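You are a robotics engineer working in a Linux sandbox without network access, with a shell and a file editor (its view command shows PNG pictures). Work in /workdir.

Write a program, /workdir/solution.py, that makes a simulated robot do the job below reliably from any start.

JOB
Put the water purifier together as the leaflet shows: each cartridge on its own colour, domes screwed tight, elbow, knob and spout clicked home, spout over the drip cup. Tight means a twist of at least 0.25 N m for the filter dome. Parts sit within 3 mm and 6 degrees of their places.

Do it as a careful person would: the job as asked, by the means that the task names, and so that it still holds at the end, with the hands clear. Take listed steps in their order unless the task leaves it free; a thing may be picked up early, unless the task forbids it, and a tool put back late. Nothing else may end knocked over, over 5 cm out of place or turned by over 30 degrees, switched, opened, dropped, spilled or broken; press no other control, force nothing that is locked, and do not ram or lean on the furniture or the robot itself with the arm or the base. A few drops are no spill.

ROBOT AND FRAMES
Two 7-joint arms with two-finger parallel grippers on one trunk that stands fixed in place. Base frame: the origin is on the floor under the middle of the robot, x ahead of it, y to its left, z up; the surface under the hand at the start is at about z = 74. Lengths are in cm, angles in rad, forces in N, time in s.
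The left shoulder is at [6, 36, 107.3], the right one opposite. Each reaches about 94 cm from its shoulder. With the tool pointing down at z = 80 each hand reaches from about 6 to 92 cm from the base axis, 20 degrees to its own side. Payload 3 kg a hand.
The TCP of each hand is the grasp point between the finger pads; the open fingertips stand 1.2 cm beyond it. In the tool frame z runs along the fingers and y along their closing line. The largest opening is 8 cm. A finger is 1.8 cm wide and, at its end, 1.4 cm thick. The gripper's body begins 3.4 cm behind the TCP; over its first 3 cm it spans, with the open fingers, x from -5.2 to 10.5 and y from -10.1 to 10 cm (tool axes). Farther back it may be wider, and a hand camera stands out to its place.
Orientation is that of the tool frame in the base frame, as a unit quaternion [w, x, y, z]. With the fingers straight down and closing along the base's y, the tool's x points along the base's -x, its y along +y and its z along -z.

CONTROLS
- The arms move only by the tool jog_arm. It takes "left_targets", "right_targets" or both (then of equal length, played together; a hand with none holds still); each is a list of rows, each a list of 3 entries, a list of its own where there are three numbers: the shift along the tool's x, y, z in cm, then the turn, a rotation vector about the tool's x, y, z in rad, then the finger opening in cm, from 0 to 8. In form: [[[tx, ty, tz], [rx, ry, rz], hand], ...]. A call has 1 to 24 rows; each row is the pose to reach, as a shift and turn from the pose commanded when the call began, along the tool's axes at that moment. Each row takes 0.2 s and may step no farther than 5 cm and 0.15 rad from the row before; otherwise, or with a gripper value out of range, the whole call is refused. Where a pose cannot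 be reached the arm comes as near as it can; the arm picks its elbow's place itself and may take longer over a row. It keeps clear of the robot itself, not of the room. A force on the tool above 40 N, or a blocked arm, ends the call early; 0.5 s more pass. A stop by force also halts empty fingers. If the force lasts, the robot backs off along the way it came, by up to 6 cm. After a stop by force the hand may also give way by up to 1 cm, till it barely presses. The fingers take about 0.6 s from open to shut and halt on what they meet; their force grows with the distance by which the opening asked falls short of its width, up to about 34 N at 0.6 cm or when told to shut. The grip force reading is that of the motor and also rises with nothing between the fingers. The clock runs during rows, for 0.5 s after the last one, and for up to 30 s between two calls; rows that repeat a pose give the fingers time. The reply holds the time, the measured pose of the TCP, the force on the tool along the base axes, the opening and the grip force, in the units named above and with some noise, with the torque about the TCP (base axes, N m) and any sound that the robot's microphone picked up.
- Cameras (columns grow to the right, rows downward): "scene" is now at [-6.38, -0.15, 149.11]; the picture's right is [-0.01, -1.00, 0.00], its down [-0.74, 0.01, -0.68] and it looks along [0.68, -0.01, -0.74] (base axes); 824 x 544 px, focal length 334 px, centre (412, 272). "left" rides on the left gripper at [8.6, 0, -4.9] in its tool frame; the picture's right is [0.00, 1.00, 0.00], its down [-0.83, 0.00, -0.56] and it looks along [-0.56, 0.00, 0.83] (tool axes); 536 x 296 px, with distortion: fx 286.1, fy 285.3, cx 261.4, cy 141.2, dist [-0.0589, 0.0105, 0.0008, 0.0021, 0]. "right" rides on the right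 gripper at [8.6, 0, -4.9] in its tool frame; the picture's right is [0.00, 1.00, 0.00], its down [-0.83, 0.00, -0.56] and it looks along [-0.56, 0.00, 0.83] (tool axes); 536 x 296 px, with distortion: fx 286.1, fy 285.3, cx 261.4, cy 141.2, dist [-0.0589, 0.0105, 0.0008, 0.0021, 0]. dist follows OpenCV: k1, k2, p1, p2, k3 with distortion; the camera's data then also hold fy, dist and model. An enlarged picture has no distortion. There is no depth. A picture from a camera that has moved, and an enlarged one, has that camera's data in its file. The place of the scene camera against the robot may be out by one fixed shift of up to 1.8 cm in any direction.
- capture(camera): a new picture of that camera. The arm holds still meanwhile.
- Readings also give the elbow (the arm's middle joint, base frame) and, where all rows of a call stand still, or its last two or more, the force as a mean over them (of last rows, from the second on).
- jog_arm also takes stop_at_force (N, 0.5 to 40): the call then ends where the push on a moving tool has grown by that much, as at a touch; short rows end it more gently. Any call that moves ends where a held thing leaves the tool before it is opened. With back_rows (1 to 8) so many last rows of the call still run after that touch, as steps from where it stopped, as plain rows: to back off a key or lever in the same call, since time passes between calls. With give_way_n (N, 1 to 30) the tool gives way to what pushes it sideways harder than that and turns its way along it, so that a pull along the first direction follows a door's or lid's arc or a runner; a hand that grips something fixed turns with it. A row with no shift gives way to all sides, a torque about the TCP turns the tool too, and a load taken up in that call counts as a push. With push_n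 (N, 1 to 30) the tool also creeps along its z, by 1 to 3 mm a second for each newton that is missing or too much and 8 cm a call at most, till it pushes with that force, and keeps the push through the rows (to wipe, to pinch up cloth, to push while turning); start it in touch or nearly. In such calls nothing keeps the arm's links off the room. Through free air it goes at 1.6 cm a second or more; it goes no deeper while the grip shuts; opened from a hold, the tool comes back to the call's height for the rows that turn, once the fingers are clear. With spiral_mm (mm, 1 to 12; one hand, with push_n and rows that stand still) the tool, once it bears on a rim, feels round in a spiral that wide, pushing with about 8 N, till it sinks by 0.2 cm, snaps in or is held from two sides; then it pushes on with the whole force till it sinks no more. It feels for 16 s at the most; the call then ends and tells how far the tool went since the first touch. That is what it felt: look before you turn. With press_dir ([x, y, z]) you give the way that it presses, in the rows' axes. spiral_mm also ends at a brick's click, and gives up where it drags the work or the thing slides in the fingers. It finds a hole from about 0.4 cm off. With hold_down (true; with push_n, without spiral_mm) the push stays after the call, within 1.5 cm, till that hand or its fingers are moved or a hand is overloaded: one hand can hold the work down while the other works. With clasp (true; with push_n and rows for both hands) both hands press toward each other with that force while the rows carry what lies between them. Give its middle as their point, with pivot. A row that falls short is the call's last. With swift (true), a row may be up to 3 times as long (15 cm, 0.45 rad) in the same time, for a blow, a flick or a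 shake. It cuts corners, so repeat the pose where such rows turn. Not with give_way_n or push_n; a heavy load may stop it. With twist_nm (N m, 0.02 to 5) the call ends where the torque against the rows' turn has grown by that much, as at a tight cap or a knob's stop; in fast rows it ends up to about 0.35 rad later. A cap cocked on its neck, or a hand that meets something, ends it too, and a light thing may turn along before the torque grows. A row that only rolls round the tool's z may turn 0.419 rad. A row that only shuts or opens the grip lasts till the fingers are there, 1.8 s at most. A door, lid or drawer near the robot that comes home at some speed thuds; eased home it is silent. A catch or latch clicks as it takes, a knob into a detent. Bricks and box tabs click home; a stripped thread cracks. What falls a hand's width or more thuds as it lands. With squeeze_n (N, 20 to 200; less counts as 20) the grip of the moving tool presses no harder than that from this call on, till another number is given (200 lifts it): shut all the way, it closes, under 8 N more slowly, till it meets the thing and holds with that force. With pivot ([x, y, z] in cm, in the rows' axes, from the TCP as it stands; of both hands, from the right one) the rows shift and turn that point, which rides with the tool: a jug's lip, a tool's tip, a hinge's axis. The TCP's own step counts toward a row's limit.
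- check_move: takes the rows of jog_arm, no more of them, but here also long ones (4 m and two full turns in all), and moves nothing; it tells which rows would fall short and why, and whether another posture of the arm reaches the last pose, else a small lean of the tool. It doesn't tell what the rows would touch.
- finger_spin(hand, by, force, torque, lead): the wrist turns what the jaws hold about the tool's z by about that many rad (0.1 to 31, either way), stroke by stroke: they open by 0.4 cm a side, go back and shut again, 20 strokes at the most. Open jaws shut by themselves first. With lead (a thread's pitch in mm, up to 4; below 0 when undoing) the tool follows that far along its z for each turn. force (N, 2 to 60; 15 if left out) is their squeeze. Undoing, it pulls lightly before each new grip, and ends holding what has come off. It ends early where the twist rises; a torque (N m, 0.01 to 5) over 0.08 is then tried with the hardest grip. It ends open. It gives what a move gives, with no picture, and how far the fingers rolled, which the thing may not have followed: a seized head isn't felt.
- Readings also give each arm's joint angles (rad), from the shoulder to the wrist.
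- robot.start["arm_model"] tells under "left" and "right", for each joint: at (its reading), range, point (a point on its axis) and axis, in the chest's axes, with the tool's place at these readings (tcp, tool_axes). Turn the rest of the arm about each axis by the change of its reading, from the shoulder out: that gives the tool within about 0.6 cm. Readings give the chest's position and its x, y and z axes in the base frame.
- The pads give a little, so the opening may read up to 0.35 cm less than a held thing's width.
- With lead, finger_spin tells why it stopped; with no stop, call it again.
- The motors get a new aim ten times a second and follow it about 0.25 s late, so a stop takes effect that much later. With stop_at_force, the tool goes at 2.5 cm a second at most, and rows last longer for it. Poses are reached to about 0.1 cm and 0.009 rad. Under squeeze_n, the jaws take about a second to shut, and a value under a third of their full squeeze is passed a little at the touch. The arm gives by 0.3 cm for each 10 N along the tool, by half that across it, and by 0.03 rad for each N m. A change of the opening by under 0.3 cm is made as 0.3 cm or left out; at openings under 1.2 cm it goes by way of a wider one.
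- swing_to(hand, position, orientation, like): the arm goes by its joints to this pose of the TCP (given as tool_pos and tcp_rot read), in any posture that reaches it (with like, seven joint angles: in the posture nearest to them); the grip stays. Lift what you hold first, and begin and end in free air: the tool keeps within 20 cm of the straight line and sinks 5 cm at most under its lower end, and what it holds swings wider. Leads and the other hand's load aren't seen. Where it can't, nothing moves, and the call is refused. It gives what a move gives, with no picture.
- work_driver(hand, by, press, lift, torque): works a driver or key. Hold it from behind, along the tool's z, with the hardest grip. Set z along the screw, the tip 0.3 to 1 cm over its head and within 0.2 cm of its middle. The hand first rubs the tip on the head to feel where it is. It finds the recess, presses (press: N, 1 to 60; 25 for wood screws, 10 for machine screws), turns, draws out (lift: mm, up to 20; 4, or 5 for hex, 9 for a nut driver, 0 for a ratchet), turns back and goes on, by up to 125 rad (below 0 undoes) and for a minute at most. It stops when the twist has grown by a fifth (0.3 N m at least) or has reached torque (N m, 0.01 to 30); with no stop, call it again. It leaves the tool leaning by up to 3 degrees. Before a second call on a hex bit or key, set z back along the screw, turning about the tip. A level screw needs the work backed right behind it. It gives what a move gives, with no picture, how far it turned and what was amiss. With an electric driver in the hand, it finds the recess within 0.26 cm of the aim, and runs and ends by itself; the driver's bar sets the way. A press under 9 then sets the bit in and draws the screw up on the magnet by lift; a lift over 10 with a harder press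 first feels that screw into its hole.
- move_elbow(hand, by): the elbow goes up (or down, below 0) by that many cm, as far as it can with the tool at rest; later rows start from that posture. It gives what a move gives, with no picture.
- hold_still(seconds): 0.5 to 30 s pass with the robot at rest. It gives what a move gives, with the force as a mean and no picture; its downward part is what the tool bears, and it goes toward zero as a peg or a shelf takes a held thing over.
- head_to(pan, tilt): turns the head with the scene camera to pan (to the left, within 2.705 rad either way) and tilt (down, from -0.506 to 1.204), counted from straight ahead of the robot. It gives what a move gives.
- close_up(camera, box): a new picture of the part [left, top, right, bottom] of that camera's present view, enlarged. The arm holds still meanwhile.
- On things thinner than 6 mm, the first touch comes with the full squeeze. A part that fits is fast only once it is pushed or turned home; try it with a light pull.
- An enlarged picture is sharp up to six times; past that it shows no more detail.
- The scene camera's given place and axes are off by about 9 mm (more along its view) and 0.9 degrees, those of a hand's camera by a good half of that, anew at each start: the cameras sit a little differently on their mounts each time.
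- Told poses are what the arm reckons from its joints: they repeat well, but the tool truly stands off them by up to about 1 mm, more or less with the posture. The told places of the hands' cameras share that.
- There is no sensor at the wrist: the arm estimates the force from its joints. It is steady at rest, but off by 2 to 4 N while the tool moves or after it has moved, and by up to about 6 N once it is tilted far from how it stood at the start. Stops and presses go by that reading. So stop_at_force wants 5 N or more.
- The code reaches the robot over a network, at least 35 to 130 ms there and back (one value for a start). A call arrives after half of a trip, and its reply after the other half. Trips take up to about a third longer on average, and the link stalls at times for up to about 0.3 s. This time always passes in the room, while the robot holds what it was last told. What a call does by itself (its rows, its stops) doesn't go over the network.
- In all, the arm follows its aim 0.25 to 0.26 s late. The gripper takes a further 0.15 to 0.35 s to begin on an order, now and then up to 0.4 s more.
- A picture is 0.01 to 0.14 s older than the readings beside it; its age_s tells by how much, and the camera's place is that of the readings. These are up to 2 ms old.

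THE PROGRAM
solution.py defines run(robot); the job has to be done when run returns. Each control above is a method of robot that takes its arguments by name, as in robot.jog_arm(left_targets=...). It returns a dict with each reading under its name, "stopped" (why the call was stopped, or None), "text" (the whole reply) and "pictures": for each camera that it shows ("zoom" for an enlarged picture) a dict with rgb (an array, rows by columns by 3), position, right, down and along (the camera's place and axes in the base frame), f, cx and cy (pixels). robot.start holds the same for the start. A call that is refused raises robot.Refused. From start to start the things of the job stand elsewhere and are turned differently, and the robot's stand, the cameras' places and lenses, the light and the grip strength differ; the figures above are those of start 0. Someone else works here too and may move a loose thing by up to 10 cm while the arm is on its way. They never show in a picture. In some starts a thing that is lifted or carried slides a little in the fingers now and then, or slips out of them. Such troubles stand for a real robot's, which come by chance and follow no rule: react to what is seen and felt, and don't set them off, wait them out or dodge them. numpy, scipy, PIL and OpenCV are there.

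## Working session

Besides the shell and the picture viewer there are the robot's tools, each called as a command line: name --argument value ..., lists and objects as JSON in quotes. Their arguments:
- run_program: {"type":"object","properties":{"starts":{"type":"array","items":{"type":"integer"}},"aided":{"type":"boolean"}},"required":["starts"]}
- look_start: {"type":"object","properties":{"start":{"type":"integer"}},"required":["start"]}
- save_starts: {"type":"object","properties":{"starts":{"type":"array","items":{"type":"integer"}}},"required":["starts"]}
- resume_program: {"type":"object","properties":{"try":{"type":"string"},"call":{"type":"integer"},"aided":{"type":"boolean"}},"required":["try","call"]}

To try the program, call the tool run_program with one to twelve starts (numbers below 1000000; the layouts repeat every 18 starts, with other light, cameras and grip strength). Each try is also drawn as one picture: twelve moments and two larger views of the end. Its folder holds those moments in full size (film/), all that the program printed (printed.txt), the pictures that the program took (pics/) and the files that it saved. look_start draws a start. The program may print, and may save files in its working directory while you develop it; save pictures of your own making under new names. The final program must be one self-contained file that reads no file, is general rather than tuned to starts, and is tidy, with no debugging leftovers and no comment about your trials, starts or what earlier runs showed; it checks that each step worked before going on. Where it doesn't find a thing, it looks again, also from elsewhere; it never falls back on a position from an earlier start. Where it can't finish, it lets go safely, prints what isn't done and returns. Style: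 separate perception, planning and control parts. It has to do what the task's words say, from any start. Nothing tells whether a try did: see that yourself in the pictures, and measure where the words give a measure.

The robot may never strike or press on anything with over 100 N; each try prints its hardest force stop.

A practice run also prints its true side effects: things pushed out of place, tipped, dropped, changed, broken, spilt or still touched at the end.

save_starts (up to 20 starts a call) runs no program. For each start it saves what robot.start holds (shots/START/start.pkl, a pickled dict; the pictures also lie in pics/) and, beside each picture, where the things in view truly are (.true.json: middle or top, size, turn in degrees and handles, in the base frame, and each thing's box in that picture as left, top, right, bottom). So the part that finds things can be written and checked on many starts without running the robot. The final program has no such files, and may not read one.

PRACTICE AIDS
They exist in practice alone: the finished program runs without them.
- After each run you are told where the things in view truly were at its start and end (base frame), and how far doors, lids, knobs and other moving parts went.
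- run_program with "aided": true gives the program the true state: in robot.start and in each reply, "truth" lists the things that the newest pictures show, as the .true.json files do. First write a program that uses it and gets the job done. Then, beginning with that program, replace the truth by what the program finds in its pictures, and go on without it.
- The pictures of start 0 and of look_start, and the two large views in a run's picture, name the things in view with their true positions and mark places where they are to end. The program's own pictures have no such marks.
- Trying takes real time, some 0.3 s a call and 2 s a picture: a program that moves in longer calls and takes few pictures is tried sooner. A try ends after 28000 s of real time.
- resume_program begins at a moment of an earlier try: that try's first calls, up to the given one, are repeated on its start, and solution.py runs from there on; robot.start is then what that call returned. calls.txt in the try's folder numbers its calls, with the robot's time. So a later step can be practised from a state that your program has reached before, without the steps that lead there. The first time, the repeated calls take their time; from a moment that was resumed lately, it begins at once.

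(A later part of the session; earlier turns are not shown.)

run_program --starts '[27,28,29,30,31,32,33,34,35]' --aided true

```text
start 27: the program ran to its end; ended at 5 s after 14 calls; force stops 0; side effects: none; picture: runs/014_start27/film.png
truly, at the start (base frame, cm): purifier base middle [65.1, -0.9, 77.1], turned -83.0 degrees; sealing ring middle [46.0, 8.6, 75.7], turned -78.0 degrees; sediment cartridge middle [43.0, 28.1, 78.2], turned -109.0 degrees; cartridge stopper middle [80.4, -34.5, 75.2], turned -154.0 degrees; sealing ring middle [47.5, 1.2, 75.7], turned -78.0 degrees; carbon cartridge middle [46.7, 17.7, 78.2], turned 148.0 degrees; cartridge stopper middle [43.2, -13.2, 75.3], turned -49.0 degrees; sealing ring middle [49.1, -6.1, 75.7], turned -78.0 degrees; mineral cartridge middle [56.5, 31.3, 78.2], turned -78.0 degrees; cartridge stopper middle [47.4, -22.3, 75.3], turned 122.0 degrees; drip cup middle [50.0, -39.4, 74.9], turned 89.0 degrees; drip grid middle [57.9, -37.2, 75.1], turned -78.0 degrees; filter dome middle [67.0, -27.4, 76.7], turned 119.0 degrees; filter dome middle [78.6, -25.7, 76.7], turned -171.0 degrees; filter dome middle [91.1, -23.9, 76.7], turned 153.0 degrees; hose elbow middle [81.2, -6.0, 75.0], turned 86.0 degrees
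truly, at the end (base frame, cm): purifier base middle [65.1, -0.9, 77.1], turned -83.0 degrees; sealing ring middle [46.0, 8.6, 75.7], turned -78.0 degrees; sediment cartridge middle [43.0, 28.1, 78.2], turned -109.0 degrees; cartridge stopper middle [80.4, -34.5, 75.2], turned -154.0 degrees; sealing ring middle [47.5, 1.2, 75.7], turned -78.0 degrees; carbon cartridge middle [46.7, 17.7, 78.2], turned 148.0 degrees; cartridge stopper middle [43.2, -13.2, 75.3], turned -49.0 degrees; sealing ring middle [49.1, -6.1, 75.7], turned -78.0 degrees; mineral cartridge middle [56.5, 31.3, 78.2], turned -78.0 degrees; cartridge stopper middle [47.4, -22.3, 75.3], turned 122.0 degrees; drip cup middle [50.0, -39.4, 74.9], turned 89.0 degrees; drip grid middle [57.9, -37.2, 75.1], turned -78.0 degrees; filter dome middle [67.0, -27.4, 76.7], turned 119.0 degrees; filter dome middle [78.6, -25.7, 76.7], turned -171.0 degrees; filter dome middle [91.1, -23.9, 76.7], turned 153.0 degrees; hose elbow middle [81.2, -6.0, 75.0], turned 86.0 degrees
t 844 move 3.0 3.2 pics 7.9 [3 3]

start 28: the program ran to its end; ended at 5 s after 14 calls; force stops 0; side effects: none; picture: runs/014_start28/film.png
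truly, at the start (base frame, cm): purifier base middle [59.5, -18.9, 77.1], turned -90.0 degrees; sealing ring middle [37.3, -4.0, 75.7], turned -89.0 degrees; sediment cartridge middle [35.6, 3.5, 78.2], turned -80.0 degrees; cartridge stopper middle [30.4, -23.6, 75.3], turned -119.0 degrees; sealing ring middle [37.4, -11.5, 75.7], turned -89.0 degrees; carbon cartridge middle [45.6, 4.3, 78.2], turned -43.0 degrees; cartridge stopper middle [39.2, -42.7, 75.9], turned 92.0 degrees; sealing ring middle [37.5, -19.0, 75.7], turned -89.0 degrees; mineral cartridge middle [33.7, 14.9, 78.2], turned 78.0 degrees; cartridge stopper middle [28.4, -38.9, 75.3], turned 35.0 degrees; drip cup middle [49.1, -51.8, 74.9], turned 70.0 degrees; drip grid middle [60.3, -40.5, 75.1], turned 135.0 degrees; filter dome middle [49.0, -42.7, 76.7], turned 82.0 degrees; filter dome middle [62.2, -51.6, 76.7], turned -54.0 degrees; filter dome middle [75.8, -43.3, 76.7], turned -21.0 degrees; hose elbow middle [68.2, 14.4, 75.0], turned 69.0 degrees
truly, at the end (base frame, cm): purifier base middle [59.5, -18.9, 77.1], turned -90.0 degrees; sealing ring middle [37.3, -4.0, 75.7], turned -89.0 degrees; sediment cartridge middle [35.6, 3.5, 78.2], turned -80.0 degrees; cartridge stopper middle [30.4, -23.6, 75.3], turned -119.0 degrees; sealing ring middle [37.4, -11.5, 75.7], turned -89.0 degrees; carbon cartridge middle [45.6, 4.3, 78.2], turned -43.0 degrees; cartridge stopper middle [39.2, -42.7, 75.9], turned 92.0 degrees; sealing ring middle [37.5, -19.0, 75.7], turned -89.0 degrees; mineral cartridge middle [33.7, 14.9, 78.2], turned 78.0 degrees; cartridge stopper middle [28.4, -38.9, 75.3], turned 35.0 degrees; drip cup middle [49.1, -51.8, 74.9], turned 70.0 degrees; drip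 grid middle [60.3, -40.5, 75.1], turned 135.0 degrees; filter dome middle [49.0, -42.7, 76.7], turned 82.0 degrees; filter dome middle [62.2, -51.6, 76.7], turned -54.0 degrees; filter dome middle [75.8, -43.3, 76.7], turned -21.0 degrees; hose elbow middle [68.2, 14.4, 75.0], turned 69.0 degrees
t 830 move 3.3 3.6 pics 7.4 [3 3]

start 29: the program ran to its end; ended at 3 s after 11 calls; force stops 0; side effects: none; picture: runs/014_start29/film.png
truly, at the start (base frame, cm): purifier base middle [72.8, -22.3, 77.1], turned -100.0 degrees; sealing ring middle [57.2, -4.1, 75.7], turned -96.0 degrees; sediment cartridge middle [66.1, 16.2, 78.2], turned 61.0 degrees; cartridge stopper middle [52.7, -40.9, 75.8], turned 17.0 degrees; sealing ring middle [56.4, -11.6, 75.7], turned -96.0 degrees; carbon cartridge middle [72.8, -3.0, 78.2], turned 82.0 degrees; cartridge stopper middle [48.3, -9.6, 75.3], turned 44.0 degrees; sealing ring middle [55.7, -19.1, 75.7], turned -96.0 degrees; mineral cartridge middle [56.0, 4.2, 78.2], turned 1.0 degrees; cartridge stopper middle [75.4, -55.0, 75.3], turned 140.0 degrees; drip cup middle [48.4, -51.8, 74.9], turned -156.0 degrees; drip grid middle [68.7, -50.5, 75.1], turned -30.0 degrees; filter dome middle [67.7, -42.0, 80.2], turned -100.0 degrees; filter dome middle [90.6, -52.2, 76.7], turned 8.0 degrees; filter dome middle [79.5, -47.8, 80.2], turned -123.0 degrees; hose elbow middle [75.7, 11.9, 75.0], turned 83.0 degrees
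truly, at the end (base frame, cm): purifier base middle [72.8, -22.3, 77.1], turned -100.0 degrees; sealing ring middle [57.2, -4.1, 75.7], turned -96.0 degrees; sediment cartridge middle [66.1, 16.2, 78.2], turned 61.0 degrees; cartridge stopper middle [52.7, -40.9, 75.8], turned 17.0 degrees; sealing ring middle [56.4, -11.6, 75.7], turned -96.0 degrees; carbon cartridge middle [72.8, -3.0, 78.2], turned 82.0 degrees; cartridge stopper middle [48.3, -9.6, 75.3], turned 44.0 degrees; sealing ring middle [55.7, -19.1, 75.7], turned -96.0 degrees; mineral cartridge middle [56.0, 4.2, 78.2], turned 1.0 degrees; cartridge stopper middle [75.4, -55.0, 75.3], turned 140.0 degrees; drip cup middle [48.4, -51.8, 74.9], turned -156.0 degrees; drip grid middle [68.7, -50.5, 75.1], turned -30.0 degrees; filter dome middle [67.7, -42.0, 80.2], turned -100.0 degrees; filter dome middle [90.6, -52.2, 76.7], turned 8.0 degrees; filter dome middle [79.5, -47.8, 80.2], turned -123.0 degrees; hose elbow middle [75.7, 11.9, 75.0], turned 83.0 degrees
t 830 move 2.7 2.9 pics 4.5 [3 2]

start 30: the program ran to its end; ended at 5 s after 14 calls; force stops 0; side effects: none; picture: runs/014_start30/film.png
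truly, at the start (base frame, cm): purifier base middle [59.7, -3.1, 77.1], turned -75.0 degrees; sealing ring middle [40.2, 5.2, 75.7], turned -77.0 degrees; sediment cartridge middle [45.7, 18.8, 78.2], turned 47.0 degrees; cartridge stopper middle [35.5, -1.0, 75.3], turned -77.0 degrees; sealing ring middle [41.9, -2.1, 75.7], turned -77.0 degrees; carbon cartridge middle [38.6, 26.0, 78.2], turned -137.0 degrees; cartridge stopper middle [38.8, -19.0, 75.2], turned 33.0 degrees; sealing ring middle [43.7, -9.4, 75.7], turned -77.0 degrees; mineral cartridge middle [35.5, -6.8, 78.2], turned -67.0 degrees; cartridge stopper middle [75.6, -35.7, 75.3], turned 134.0 degrees; drip cup middle [64.6, -32.6, 74.9], turned -156.0 degrees; drip grid middle [57.8, -40.4, 75.1], turned 103.0 degrees; filter dome middle [63.7, -24.1, 80.2], turned -104.0 degrees; filter dome middle [73.0, -25.9, 76.7], turned 9.0 degrees; filter dome middle [82.8, -24.7, 76.7], turned -155.0 degrees; hose elbow middle [32.8, 14.2, 75.0], turned 56.0 degrees
truly, at the end (base frame, cm): purifier base middle [59.7, -3.1, 77.1], turned -75.0 degrees; sealing ring middle [40.2, 5.2, 75.7], turned -77.0 degrees; sediment cartridge middle [45.7, 18.8, 78.2], turned 47.0 degrees; cartridge stopper middle [35.5, -1.0, 75.3], turned -77.0 degrees; sealing ring middle [41.9, -2.1, 75.7], turned -77.0 degrees; carbon cartridge middle [38.6, 26.0, 78.2], turned -137.0 degrees; cartridge stopper middle [38.8, -19.0, 75.2], turned 33.0 degrees; sealing ring middle [43.7, -9.4, 75.7], turned -77.0 degrees; mineral cartridge middle [35.5, -6.8, 78.2], turned -67.0 degrees; cartridge stopper middle [75.6, -35.7, 75.3], turned 134.0 degrees; drip cup middle [64.6, -32.6, 74.9], turned -156.0 degrees; drip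 grid middle [57.8, -40.4, 75.1], turned 103.0 degrees; filter dome middle [63.7, -24.1, 80.2], turned -104.0 degrees; filter dome middle [73.0, -25.9, 76.7], turned 9.0 degrees; filter dome middle [82.8, -24.7, 76.7], turned -155.0 degrees; hose elbow middle [32.8, 14.2, 75.0], turned 56.0 degrees
t 830 move 4.3 4.5 pics 6.7 [3 3]

start 31: the program ran to its end; ended at 6 s after 17 calls; force stops 0; side effects: none; picture: runs/014_start31/film.png
truly, at the start (base frame, cm): purifier base middle [50.2, -34.9, 77.1], turned -105.0 degrees; sealing ring middle [36.5, -16.5, 75.7], turned -105.0 degrees; sediment cartridge middle [39.7, 0.2, 78.2], turned 90.0 degrees; cartridge stopper middle [32.4, -53.5, 75.3], turned -52.0 degrees; sealing ring middle [34.6, -23.8, 75.7], turned -105.0 degrees; carbon cartridge middle [60.7, -2.1, 78.2], turned 3.0 degrees; cartridge stopper middle [24.6, -38.3, 75.3], turned 180.0 degrees; sealing ring middle [32.7, -31.0, 75.7], turned -105.0 degrees; mineral cartridge middle [40.1, 8.2, 78.2], turned 1.0 degrees; cartridge stopper middle [38.6, -65.1, 75.3], turned 109.0 degrees; drip cup middle [44.1, -69.5, 74.9], turned 75.0 degrees; filter dome middle [70.3, -61.0, 76.7], turned -160.0 degrees; filter dome middle [40.8, -53.3, 76.7], turned -127.0 degrees; filter dome middle [57.4, -58.6, 80.2], turned -99.0 degrees; hose elbow middle [49.4, -13.6, 75.0], turned -63.0 degrees; curved spout middle [48.7, 5.0, 75.3], turned -108.0 degrees
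truly, at the end (base frame, cm): purifier base middle [50.2, -34.9, 77.1], turned -105.0 degrees; sealing ring middle [36.5, -16.5, 75.7], turned -105.0 degrees; sediment cartridge middle [39.7, 0.2, 78.2], turned 90.0 degrees; cartridge stopper middle [32.4, -53.5, 75.3], turned -52.0 degrees; sealing ring middle [34.6, -23.8, 75.7], turned -105.0 degrees; carbon cartridge middle [60.7, -2.1, 78.2], turned 3.0 degrees; cartridge stopper middle [24.6, -38.3, 75.3], turned 180.0 degrees; sealing ring middle [32.7, -31.0, 75.7], turned -105.0 degrees; mineral cartridge middle [40.1, 8.2, 78.2], turned 1.0 degrees; cartridge stopper middle [38.6, -65.1, 75.3], turned 109.0 degrees; drip cup middle [44.1, -69.5, 74.9], turned 75.0 degrees; filter dome middle [70.3, -61.0, 76.7], turned -160.0 degrees; filter dome middle [40.8, -53.3, 76.7], turned -127.0 degrees; filter dome middle [57.4, -58.6, 80.2], turned -99.0 degrees; hose elbow middle [49.4, -13.6, 75.0], turned -63.0 degrees; curved spout middle [48.7, 5.0, 75.3], turned -108.0 degrees
t 861 move 3.6 4.0 pics 8.3 [4 3]

start 32: the program ran to its end; ended at 4 s after 14 calls; force stops 0; side effects: none; picture: runs/014_start32/film.png
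truly, at the start (base frame, cm): purifier base middle [60.3, -23.7, 77.1], turned -92.0 degrees; sealing ring middle [41.6, -8.2, 75.7], turned -99.0 degrees; sediment cartridge middle [46.9, 4.9, 78.2], turned -107.0 degrees; cartridge stopper middle [44.8, -30.8, 75.2], turned 77.0 degrees; sealing ring middle [40.4, -15.6, 75.7], turned -99.0 degrees; carbon cartridge middle [58.1, -1.2, 78.2], turned -8.0 degrees; cartridge stopper middle [32.6, -16.6, 75.3], turned -4.0 degrees; sealing ring middle [39.2, -23.0, 75.7], turned -99.0 degrees; mineral cartridge middle [49.1, 11.6, 78.2], turned 112.0 degrees; cartridge stopper middle [63.0, -44.4, 75.3], turned -166.0 degrees; drip cup middle [29.1, -54.6, 74.9], turned -14.0 degrees; drip grid middle [36.0, -55.2, 75.1], turned -99.0 degrees; filter dome middle [44.0, -52.7, 76.7], turned -31.0 degrees; filter dome middle [54.7, -55.3, 76.7], turned -161.0 degrees; filter dome middle [71.7, -51.7, 76.7], turned 125.0 degrees; hose elbow middle [56.0, 8.2, 75.0], turned -36.0 degrees
truly, at the end (base frame, cm): purifier base middle [60.3, -23.7, 77.1], turned -92.0 degrees; sealing ring middle [41.6, -8.2, 75.7], turned -99.0 degrees; sediment cartridge middle [46.9, 4.9, 78.2], turned -107.0 degrees; cartridge stopper middle [44.8, -30.8, 75.2], turned 77.0 degrees; sealing ring middle [40.4, -15.6, 75.7], turned -99.0 degrees; carbon cartridge middle [58.1, -1.2, 78.2], turned -8.0 degrees; cartridge stopper middle [32.6, -16.6, 75.3], turned -4.0 degrees; sealing ring middle [39.2, -23.0, 75.7], turned -99.0 degrees; mineral cartridge middle [49.1, 11.6, 78.2], turned 112.0 degrees; cartridge stopper middle [63.0, -44.4, 75.3], turned -166.0 degrees; drip cup middle [29.1, -54.6, 74.9], turned -14.0 degrees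; drip grid middle [36.0, -55.2, 75.1], turned -99.0 degrees; filter dome middle [44.0, -52.7, 76.7], turned -31.0 degrees; filter dome middle [54.7, -55.3, 76.7], turned -161.0 degrees; filter dome middle [71.7, -51.7, 76.7], turned 125.0 degrees; hose elbow middle [56.0, 8.2, 75.0], turned -36.0 degrees
t 830 move 2.9 3.1 pics 6.2 [3 3]

start 33: the program ran to its end; ended at 4 s after 17 calls; force stops 0; side effects: none; picture: runs/014_start33/film.png
truly, at the start (base frame, cm): purifier base middle [57.7, -25.3, 77.1], turned -97.0 degrees; sealing ring middle [38.2, -10.3, 75.7], turned -94.0 degrees; sediment cartridge middle [33.7, 0.0, 78.2], turned -7.0 degrees; sealing ring middle [37.7, -17.7, 75.7], turned -94.0 degrees; carbon cartridge middle [42.8, 3.5, 78.2], turned 79.0 degrees; cartridge stopper middle [42.2, -42.6, 75.2], turned 45.0 degrees; sealing ring middle [37.2, -25.2, 75.7], turned -94.0 degrees; mineral cartridge middle [47.6, 11.7, 78.2], turned -60.0 degrees; cartridge stopper middle [61.2, -48.7, 75.3], turned 155.0 degrees; drip cup middle [46.9, -51.9, 74.9], turned -88.0 degrees; drip grid middle [36.1, -59.4, 75.1], turned -92.0 degrees; filter dome middle [53.6, -61.6, 76.7], turned 90.0 degrees; filter dome middle [52.3, -44.9, 80.2], turned -95.0 degrees; filter dome middle [70.6, -56.2, 76.7], turned -98.0 degrees; hose elbow middle [75.2, 5.1, 75.0], turned -146.0 degrees; curved spout middle [64.7, 9.0, 75.6], turned -44.0 degrees
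truly, at the end (base frame, cm): purifier base middle [57.7, -25.3, 77.1], turned -97.0 degrees; sealing ring middle [38.2, -10.3, 75.7], turned -94.0 degrees; sediment cartridge middle [33.7, 0.0, 78.2], turned -7.0 degrees; sealing ring middle [37.7, -17.7, 75.7], turned -94.0 degrees; carbon cartridge middle [42.8, 3.5, 78.2], turned 79.0 degrees; cartridge stopper middle [42.2, -42.6, 75.2], turned 45.0 degrees; sealing ring middle [37.2, -25.2, 75.7], turned -94.0 degrees; mineral cartridge middle [47.6, 11.7, 78.2], turned -60.0 degrees; cartridge stopper middle [61.2, -48.7, 75.3], turned 155.0 degrees; drip cup middle [46.9, -51.9, 74.9], turned -88.0 degrees; drip grid middle [36.1, -59.4, 75.1], turned -92.0 degrees; filter dome middle [53.6, -61.6, 76.7], turned 90.0 degrees; filter dome middle [52.3, -44.9, 80.2], turned -95.0 degrees; filter dome middle [70.6, -56.2, 76.7], turned -98.0 degrees; hose elbow middle [75.2, 5.1, 75.0], turned -146.0 degrees; curved spout middle [64.7, 9.0, 75.6], turned -44.0 degrees
t 845 move 3.2 3.1 pics 8.6 [4 3]

start 34: the program ran to its end; ended at 4 s after 14 calls; force stops 0; side effects: none; picture: runs/014_start34/film.png
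truly, at the start (base frame, cm): purifier base middle [65.0, -16.1, 77.1], turned -88.0 degrees; sealing ring middle [47.9, -3.7, 75.7], turned -87.0 degrees; sediment cartridge middle [47.3, 5.0, 78.2], turned -24.0 degrees; cartridge stopper middle [44.1, -31.0, 75.3], turned -57.0 degrees; sealing ring middle [48.4, -11.2, 75.7], turned -87.0 degrees; carbon cartridge middle [80.8, -13.3, 78.2], turned 76.0 degrees; cartridge stopper middle [62.1, -51.6, 75.3], turned 148.0 degrees; sealing ring middle [48.8, -18.7, 75.7], turned -87.0 degrees; mineral cartridge middle [46.0, 11.4, 78.2], turned -12.0 degrees; cartridge stopper middle [81.2, -25.9, 75.3], turned -152.0 degrees; drip cup middle [47.1, -51.0, 74.9], turned -128.0 degrees; drip grid middle [69.8, -51.9, 75.1], turned -160.0 degrees; filter dome middle [64.4, -37.3, 76.7], turned 89.0 degrees; filter dome middle [76.4, -39.9, 76.7], turned -11.0 degrees; filter dome middle [89.8, -42.1, 76.7], turned -119.0 degrees; hose elbow middle [63.3, 1.4, 75.0], turned 27.0 degrees
truly, at the end (base frame, cm): purifier base middle [65.0, -16.1, 77.1], turned -88.0 degrees; sealing ring middle [47.9, -3.7, 75.7], turned -87.0 degrees; sediment cartridge middle [47.3, 5.0, 78.2], turned -24.0 degrees; cartridge stopper middle [44.1, -31.0, 75.3], turned -57.0 degrees; sealing ring middle [48.4, -11.2, 75.7], turned -87.0 degrees; carbon cartridge middle [80.8, -13.3, 78.2], turned 76.0 degrees; cartridge stopper middle [62.1, -51.6, 75.3], turned 148.0 degrees; sealing ring middle [48.8, -18.7, 75.7], turned -87.0 degrees; mineral cartridge middle [46.0, 11.4, 78.2], turned -12.0 degrees; cartridge stopper middle [81.2, -25.9, 75.3], turned -152.0 degrees; drip cup middle [47.1, -51.0, 74.9], turned -128.0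 degrees; drip grid middle [69.8, -51.9, 75.1], turned -160.0 degrees; filter dome middle [64.4, -37.3, 76.7], turned 89.0 degrees; filter dome middle [76.4, -39.9, 76.7], turned -11.0 degrees; filter dome middle [89.8, -42.1, 76.7], turned -119.0 degrees; hose elbow middle [63.3, 1.4, 75.0], turned 27.0 degrees
t 844 move 3.0 3.2 pics 8.1 [3 3]

start 35: the program ran to its end; ended at 5 s after 17 calls; force stops 0; side effects: none; picture: runs/014_start35/film.png
truly, at the start (base frame, cm): purifier base middle [68.5, -20.9, 77.1], turned -93.0 degrees; sealing ring middle [50.9, -8.0, 75.7], turned -92.0 degrees; sediment cartridge middle [52.9, 2.3, 78.2], turned -173.0 degrees; cartridge stopper middle [43.3, -33.2, 75.3], turned 175.0 degrees; sealing ring middle [50.6, -15.5, 75.7], turned -92.0 degrees; carbon cartridge middle [86.3, 10.3, 78.2], turned -29.0 degrees; cartridge stopper middle [44.3, -8.2, 75.3], turned 26.0 degrees; sealing ring middle [50.3, -23.0, 75.7], turned -92.0 degrees; mineral cartridge middle [45.1, 2.9, 78.2], turned -42.0 degrees; cartridge stopper middle [40.7, -38.3, 75.3], turned 122.0 degrees; drip cup middle [59.8, -42.6, 74.9], turned 138.0 degrees; drip grid middle [45.5, -55.6, 75.1], turned 149.0 degrees; filter dome middle [77.8, -55.7, 76.7], turned -38.0 degrees; filter dome middle [71.8, -43.6, 76.7], turned 87.0 degrees; filter dome middle [68.8, -53.6, 76.7], turned -54.0 degrees; hose elbow middle [52.7, 9.7, 75.0], turned 103.0 degrees
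truly, at the end (base frame, cm): purifier base middle [68.5, -20.9, 77.1], turned -93.0 degrees; sealing ring middle [50.9, -8.0, 75.7], turned -92.0 degrees; sediment cartridge middle [52.9, 2.3, 78.2], turned -173.0 degrees; cartridge stopper middle [43.3, -33.2, 75.3], turned 175.0 degrees; sealing ring middle [50.6, -15.5, 75.7], turned -92.0 degrees; carbon cartridge middle [86.3, 10.3, 78.2], turned -29.0 degrees; cartridge stopper middle [44.3, -8.2, 75.3], turned 26.0 degrees; sealing ring middle [50.3, -23.0, 75.7], turned -92.0 degrees; mineral cartridge middle [45.1, 2.9, 78.2], turned -42.0 degrees; cartridge stopper middle [40.7, -38.3, 75.3], turned 122.0 degrees; drip cup middle [59.8, -42.6, 74.9], turned 138.0 degrees; drip grid middle [45.5, -55.6, 75.1], turned 149.0 degrees; filter dome middle [77.8, -55.7, 76.7], turned -38.0 degrees; filter dome middle [71.8, -43.6, 76.7], turned 87.0 degrees; filter dome middle [68.8, -53.6, 76.7], turned -54.0 degrees; hose elbow middle [52.7, 9.7, 75.0], turned 103.0 degrees
t 845 move 2.6 3.0 pics 9.7 [4 3]
```

View /workdir/pics/s.png

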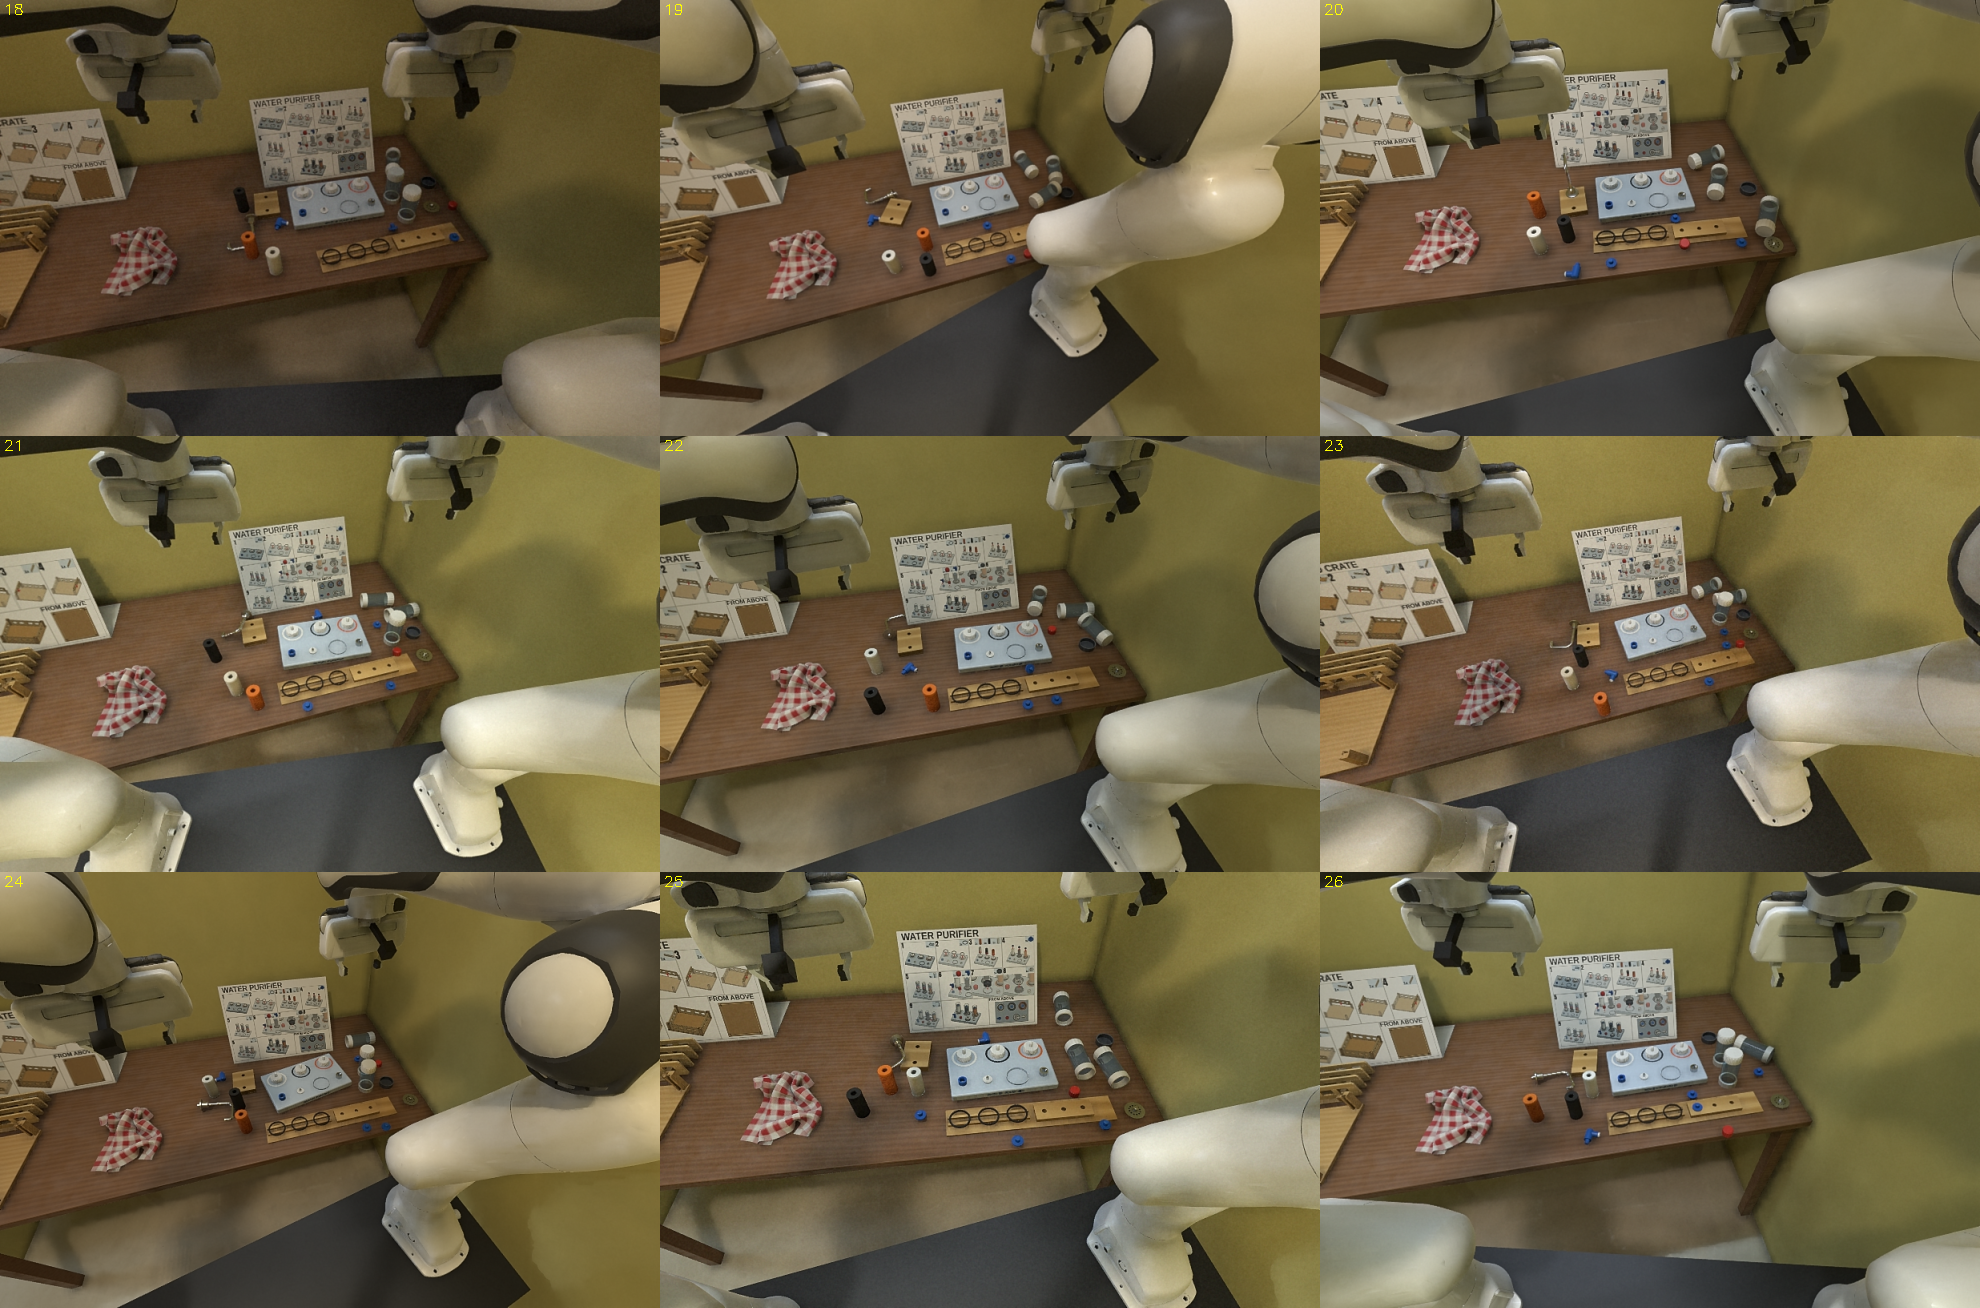

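View /workdir/pics/s2.png

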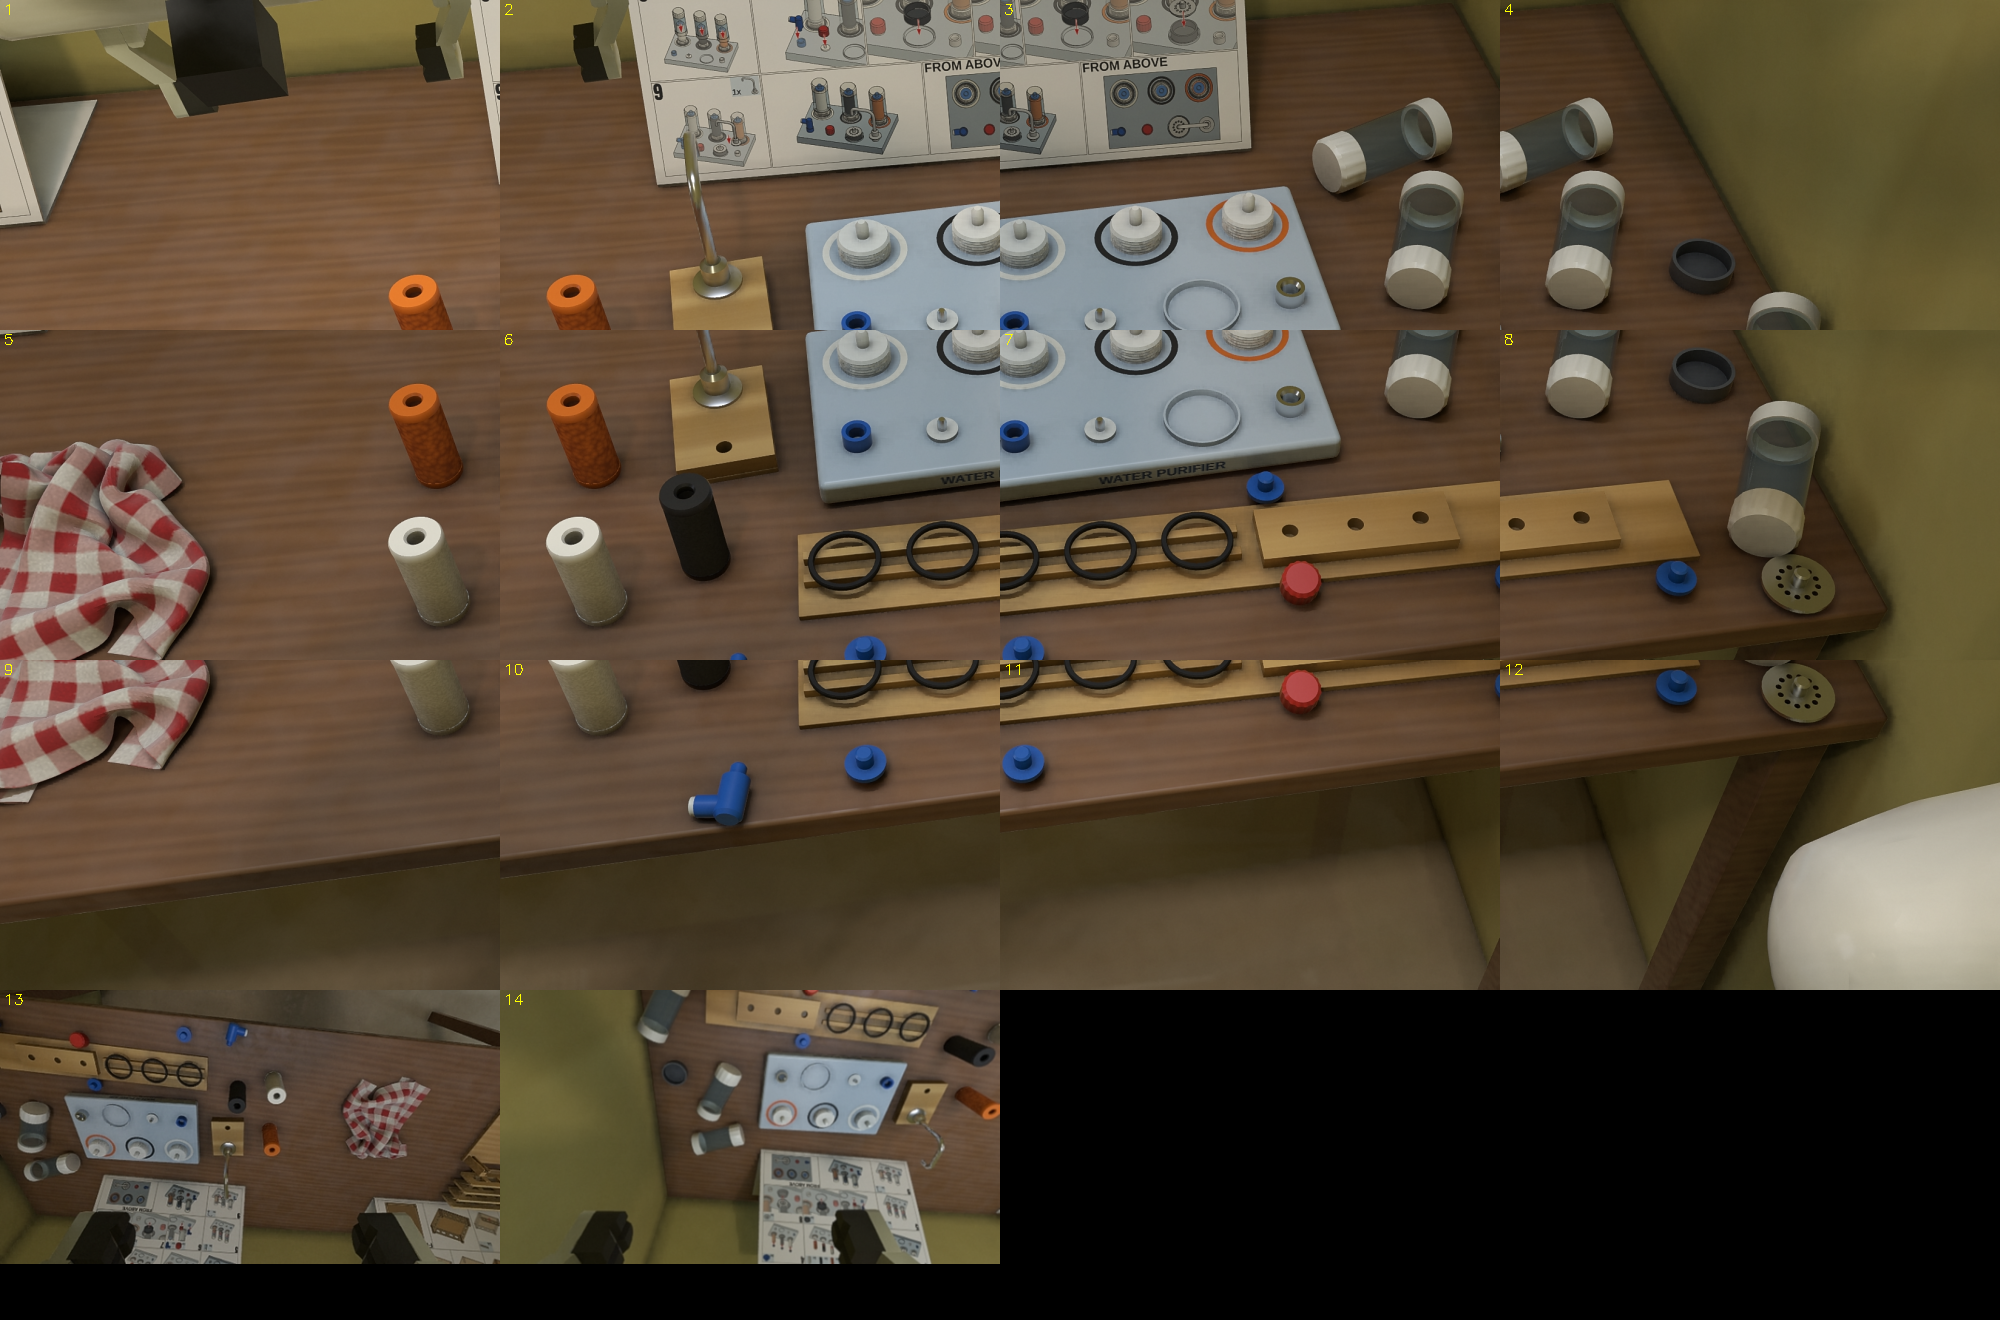

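```bash
cd /workdir && cp src/b_shape.py exp/b_shape_old.py && python3 - <<'E'
import pickle,numpy as np
s=pickle.load(open('shots/0/start.pkl','rb'))
for h in('left','right'):
    m=s['arm_model'][h]
    print(h); 
    for k in m: print(' ',k,np.round(m[k],3).tolist())
print([k for k in s]); print({k:v for k,v in s['pictures']['left'].items() if k!='rgb'})
E
sed -n 1,12p runs/011_start2/printed.txt | cut -c1-400; grep -h -i "snap" runs/011_start2/printed.txt | cut -c1-600 | head -3; grep -h "STOP\|Stopped\|stopped" runs/0{09,10,11,12}_*/printed.txt | cut -c1-500 | head -12
```

```text
left
  at [0.223, -0.086, 0.099, 2.232, 0.01, 0.995, 0.315]
  range [[-2.862, 2.862], [-1.728, 1.728], [-2.862, 2.862], [0.105, 3.037], [-2.862, 2.862], [-0.576, 3.124], [-3.648, 2.077]]
  point [[6.0, 36.0, 0.0], [6.0, 36.0, 0.0], [3.35, 36.6, 31.48], [11.15, 34.0, 32.19], [46.01, 22.53, 18.22], [46.01, 22.53, 18.22], [54.38, 19.8, 7.52]]
  axis [[0.0, 0.0, -1.0], [0.221, 0.975, 0.0], [0.084, -0.019, -0.996], [0.316, 0.949, 0.008], [-0.798, 0.26, 0.544], [0.31, 0.951, 0.0], [-0.0, -0.0, 1.0]]
RING 0 0
   right dt 0.8 [71.35, -21.47, 79.87] F [-0.5, -2.3, 0.4] M [0.37, 0.08, -0.06] w 0.44 32.8 | []
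   right dt 2.1 [71.35, -21.56, 79.86] F [-1.2, -4.8, 0.0] M [0.42, 0.0, -0.03] w 1.3 0.0 | []
RING 0.25 0
   right dt 0.8 [72.02, -11.73, 79.9] F [-1.0, -4.0, -1.7] M [0.4, 0.05, 0.14] w 0.44 33.1 | []
   right dt 2.0 [72.01, -11.73, 79.85] F [-1.1, -4.0, -1.5] M [0.36, 0.02, 0.14] w 1.34 0.1 | []
RING 0 0.25
   right dt 0.7 [70.86, -31.5, 79.88] F [-2.1, -2.2, 1.7] M [0.28, -0.06, 0.03] w 0.44 33.5 | []
   right dt 2.3 [70.86, -31.53, 79.88] F [-2.1, -2.7, 1.6] M [0.25, -0.07, 0.04] w 1.33 0.0 | []
KNOB
   right dt 2.0 [43.99, -25.4, 76.0] F [-1.1, -1.3, 1.3] M [0.12, 0.14, 0.01] w 2.87 32.8 | []
   right dt 1.1 [62.12, -13.82, 79.91] F [-0.4, -0.9, -0.1] M [0.1, 0.1, 0.09] w 2.85 33.4 | ['stops so far: 1, the hardest at 40 N\nstopped in row 1 (right hand): the force on the tool passed its limit at 40 N (the readings are from after the stop); the commanded pose is now the measured one']
   right dt 0.0 [61.03, -29.45, 87.42] F [-5.3, -4.1, 19.4] M [0.22, 0.27, 0.15] w 1.0 33.3 | ['heard: snap\nstops so far: 1, the hardest at 40 N']
   right dt 1.4 [63.98, -41.97, 94.02] F [0.4, -1.8, -0.8] M [-0.1, -0.12, -0.17] w 5.28 32.9 | ['stops so far: 1\nstopped in row 3 (right hand): the arm was blocked; the commanded pose is now the measured one']
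   right dt 2.0 [64.16, -40.6, 93.17] F [0.4, -1.5, -2.4] M [0.18, -0.12, -0.02] w 5.28 33.0 | ['hardest press of base, trunk or arm so far: 51 N\nstops so far: 2\nstopped in row 2 (right hand): the arm was blocked (forearm on something outside); the commanded pose is now the measured one']
   right dt 0.0 [64.16, -40.6, 93.17] F [0.4, -1.5, -2.4] M [0.18, -0.12, -0.02] w 5.28 33.0 | ['hardest press of base, trunk or arm so far: 51 N\nstops so far: 2\nstopped in row 2 (right hand): the arm was blocked (forearm on something outside); the commanded pose is now the measured one']
   right dt 1.4 [63.92, -41.98, 85.26] F [0.1, -2.5, -0.3] M [0.31, 0.01, 0.0] w 7.47 0.1 | ['hardest press of base, trunk or arm so far: 51 N\nstops so far: 3\nstopped in row 3 (right hand): the arm was blocked; the commanded pose is now the measured one']
   right dt 26.4 [71.61, -18.96, 88.27] F [-0.3, -3.1, 0.2] M [0.13, -0.04, -0.04] w 6.7 0.1 | ['hardest press of base, trunk or arm so far: 51 N\nstops so far: 3\nfingers rolled: 3.718\nstrokes: 3\nstopped: the twist at the wrist rose to the torque asked for']
   right dt 12.1 [71.65, -18.98, 88.31] F [-1.0, -1.9, -1.5] M [0.05, -0.08, 0.06] w 6.66 0.0 | ['hardest press of base, trunk or arm so far: 51 N\nstops so far: 3\nfingers rolled: 0.0\nstrokes: 2\nstopped: the twist at the wrist rose to the torque asked for']
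   right dt 1.2 [71.52, -18.95, 79.64] F [-0.6, -0.8, 0.0] M [0.31, 0.14, 0.11] w 4.41 0.0 | ['stops so far: 1, the hardest at 40 N\nstopped in row 1 (right hand): the force on the tool passed its limit at 40 N (the readings are from after the stop); the commanded pose is now the measured one']
STOP stopped (left hand): the force on the tool passed its limit at 199 N (the readings are from after the stop); the commanded pose is now the measured one
STOP stopped (left hand): the force on the tool passed its limit at 267 N (the readings are from after the stop); the commanded pose is now the measured one
   right dt 1.1 [62.12, -13.82, 79.91] F [-0.4, -0.9, -0.1] M [0.1, 0.1, 0.09] w 2.85 33.4 | ['stops so far: 1, the hardest at 40 N\nstopped in row 1 (right hand): the force on the tool passed its limit at 40 N (the readings are from after the stop); the commanded pose is now the measured one']
[-0.04  0.14 -0.24  2.44 -0.85 -0.3   0.64] [ 64. -42. 100.] [ 0.71 -0.   -0.71] ok [-1.26  0.07  1.48 -0.07  0.45  0.55 -1.14] dt 4.4 stopped (right hand): the arm was blocked (forearm on something outside); the commanded pose is now the measured one
[ 0.5 -0.3  0.   2.3 -1.2  1.   1. ] [ 57. -21. 120.] [ 0.7  -0.51 -0.5 ] ok [ 0.52 -0.19 -0.34  0.28  2.5  -0.78 -3.71] dt 2.8 stopped (right hand): the arm was blocked; the commanded pose is now the measured oneTraceback (most recent call last):
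  File "<stdin>", line 6, in <module>
    return _wrapfunc(a, 'round', decimals=decimals, out=out)
    return _wrapit(obj, method, *args, **kwds)
    result = getattr(arr, method)(*args, **kwds)
numpy._core._exceptions._UFuncOutputCastingError: Cannot cast ufunc 'multiply' output from dtype('float64') to dtype('bool') with casting rule 'same_kind'
```

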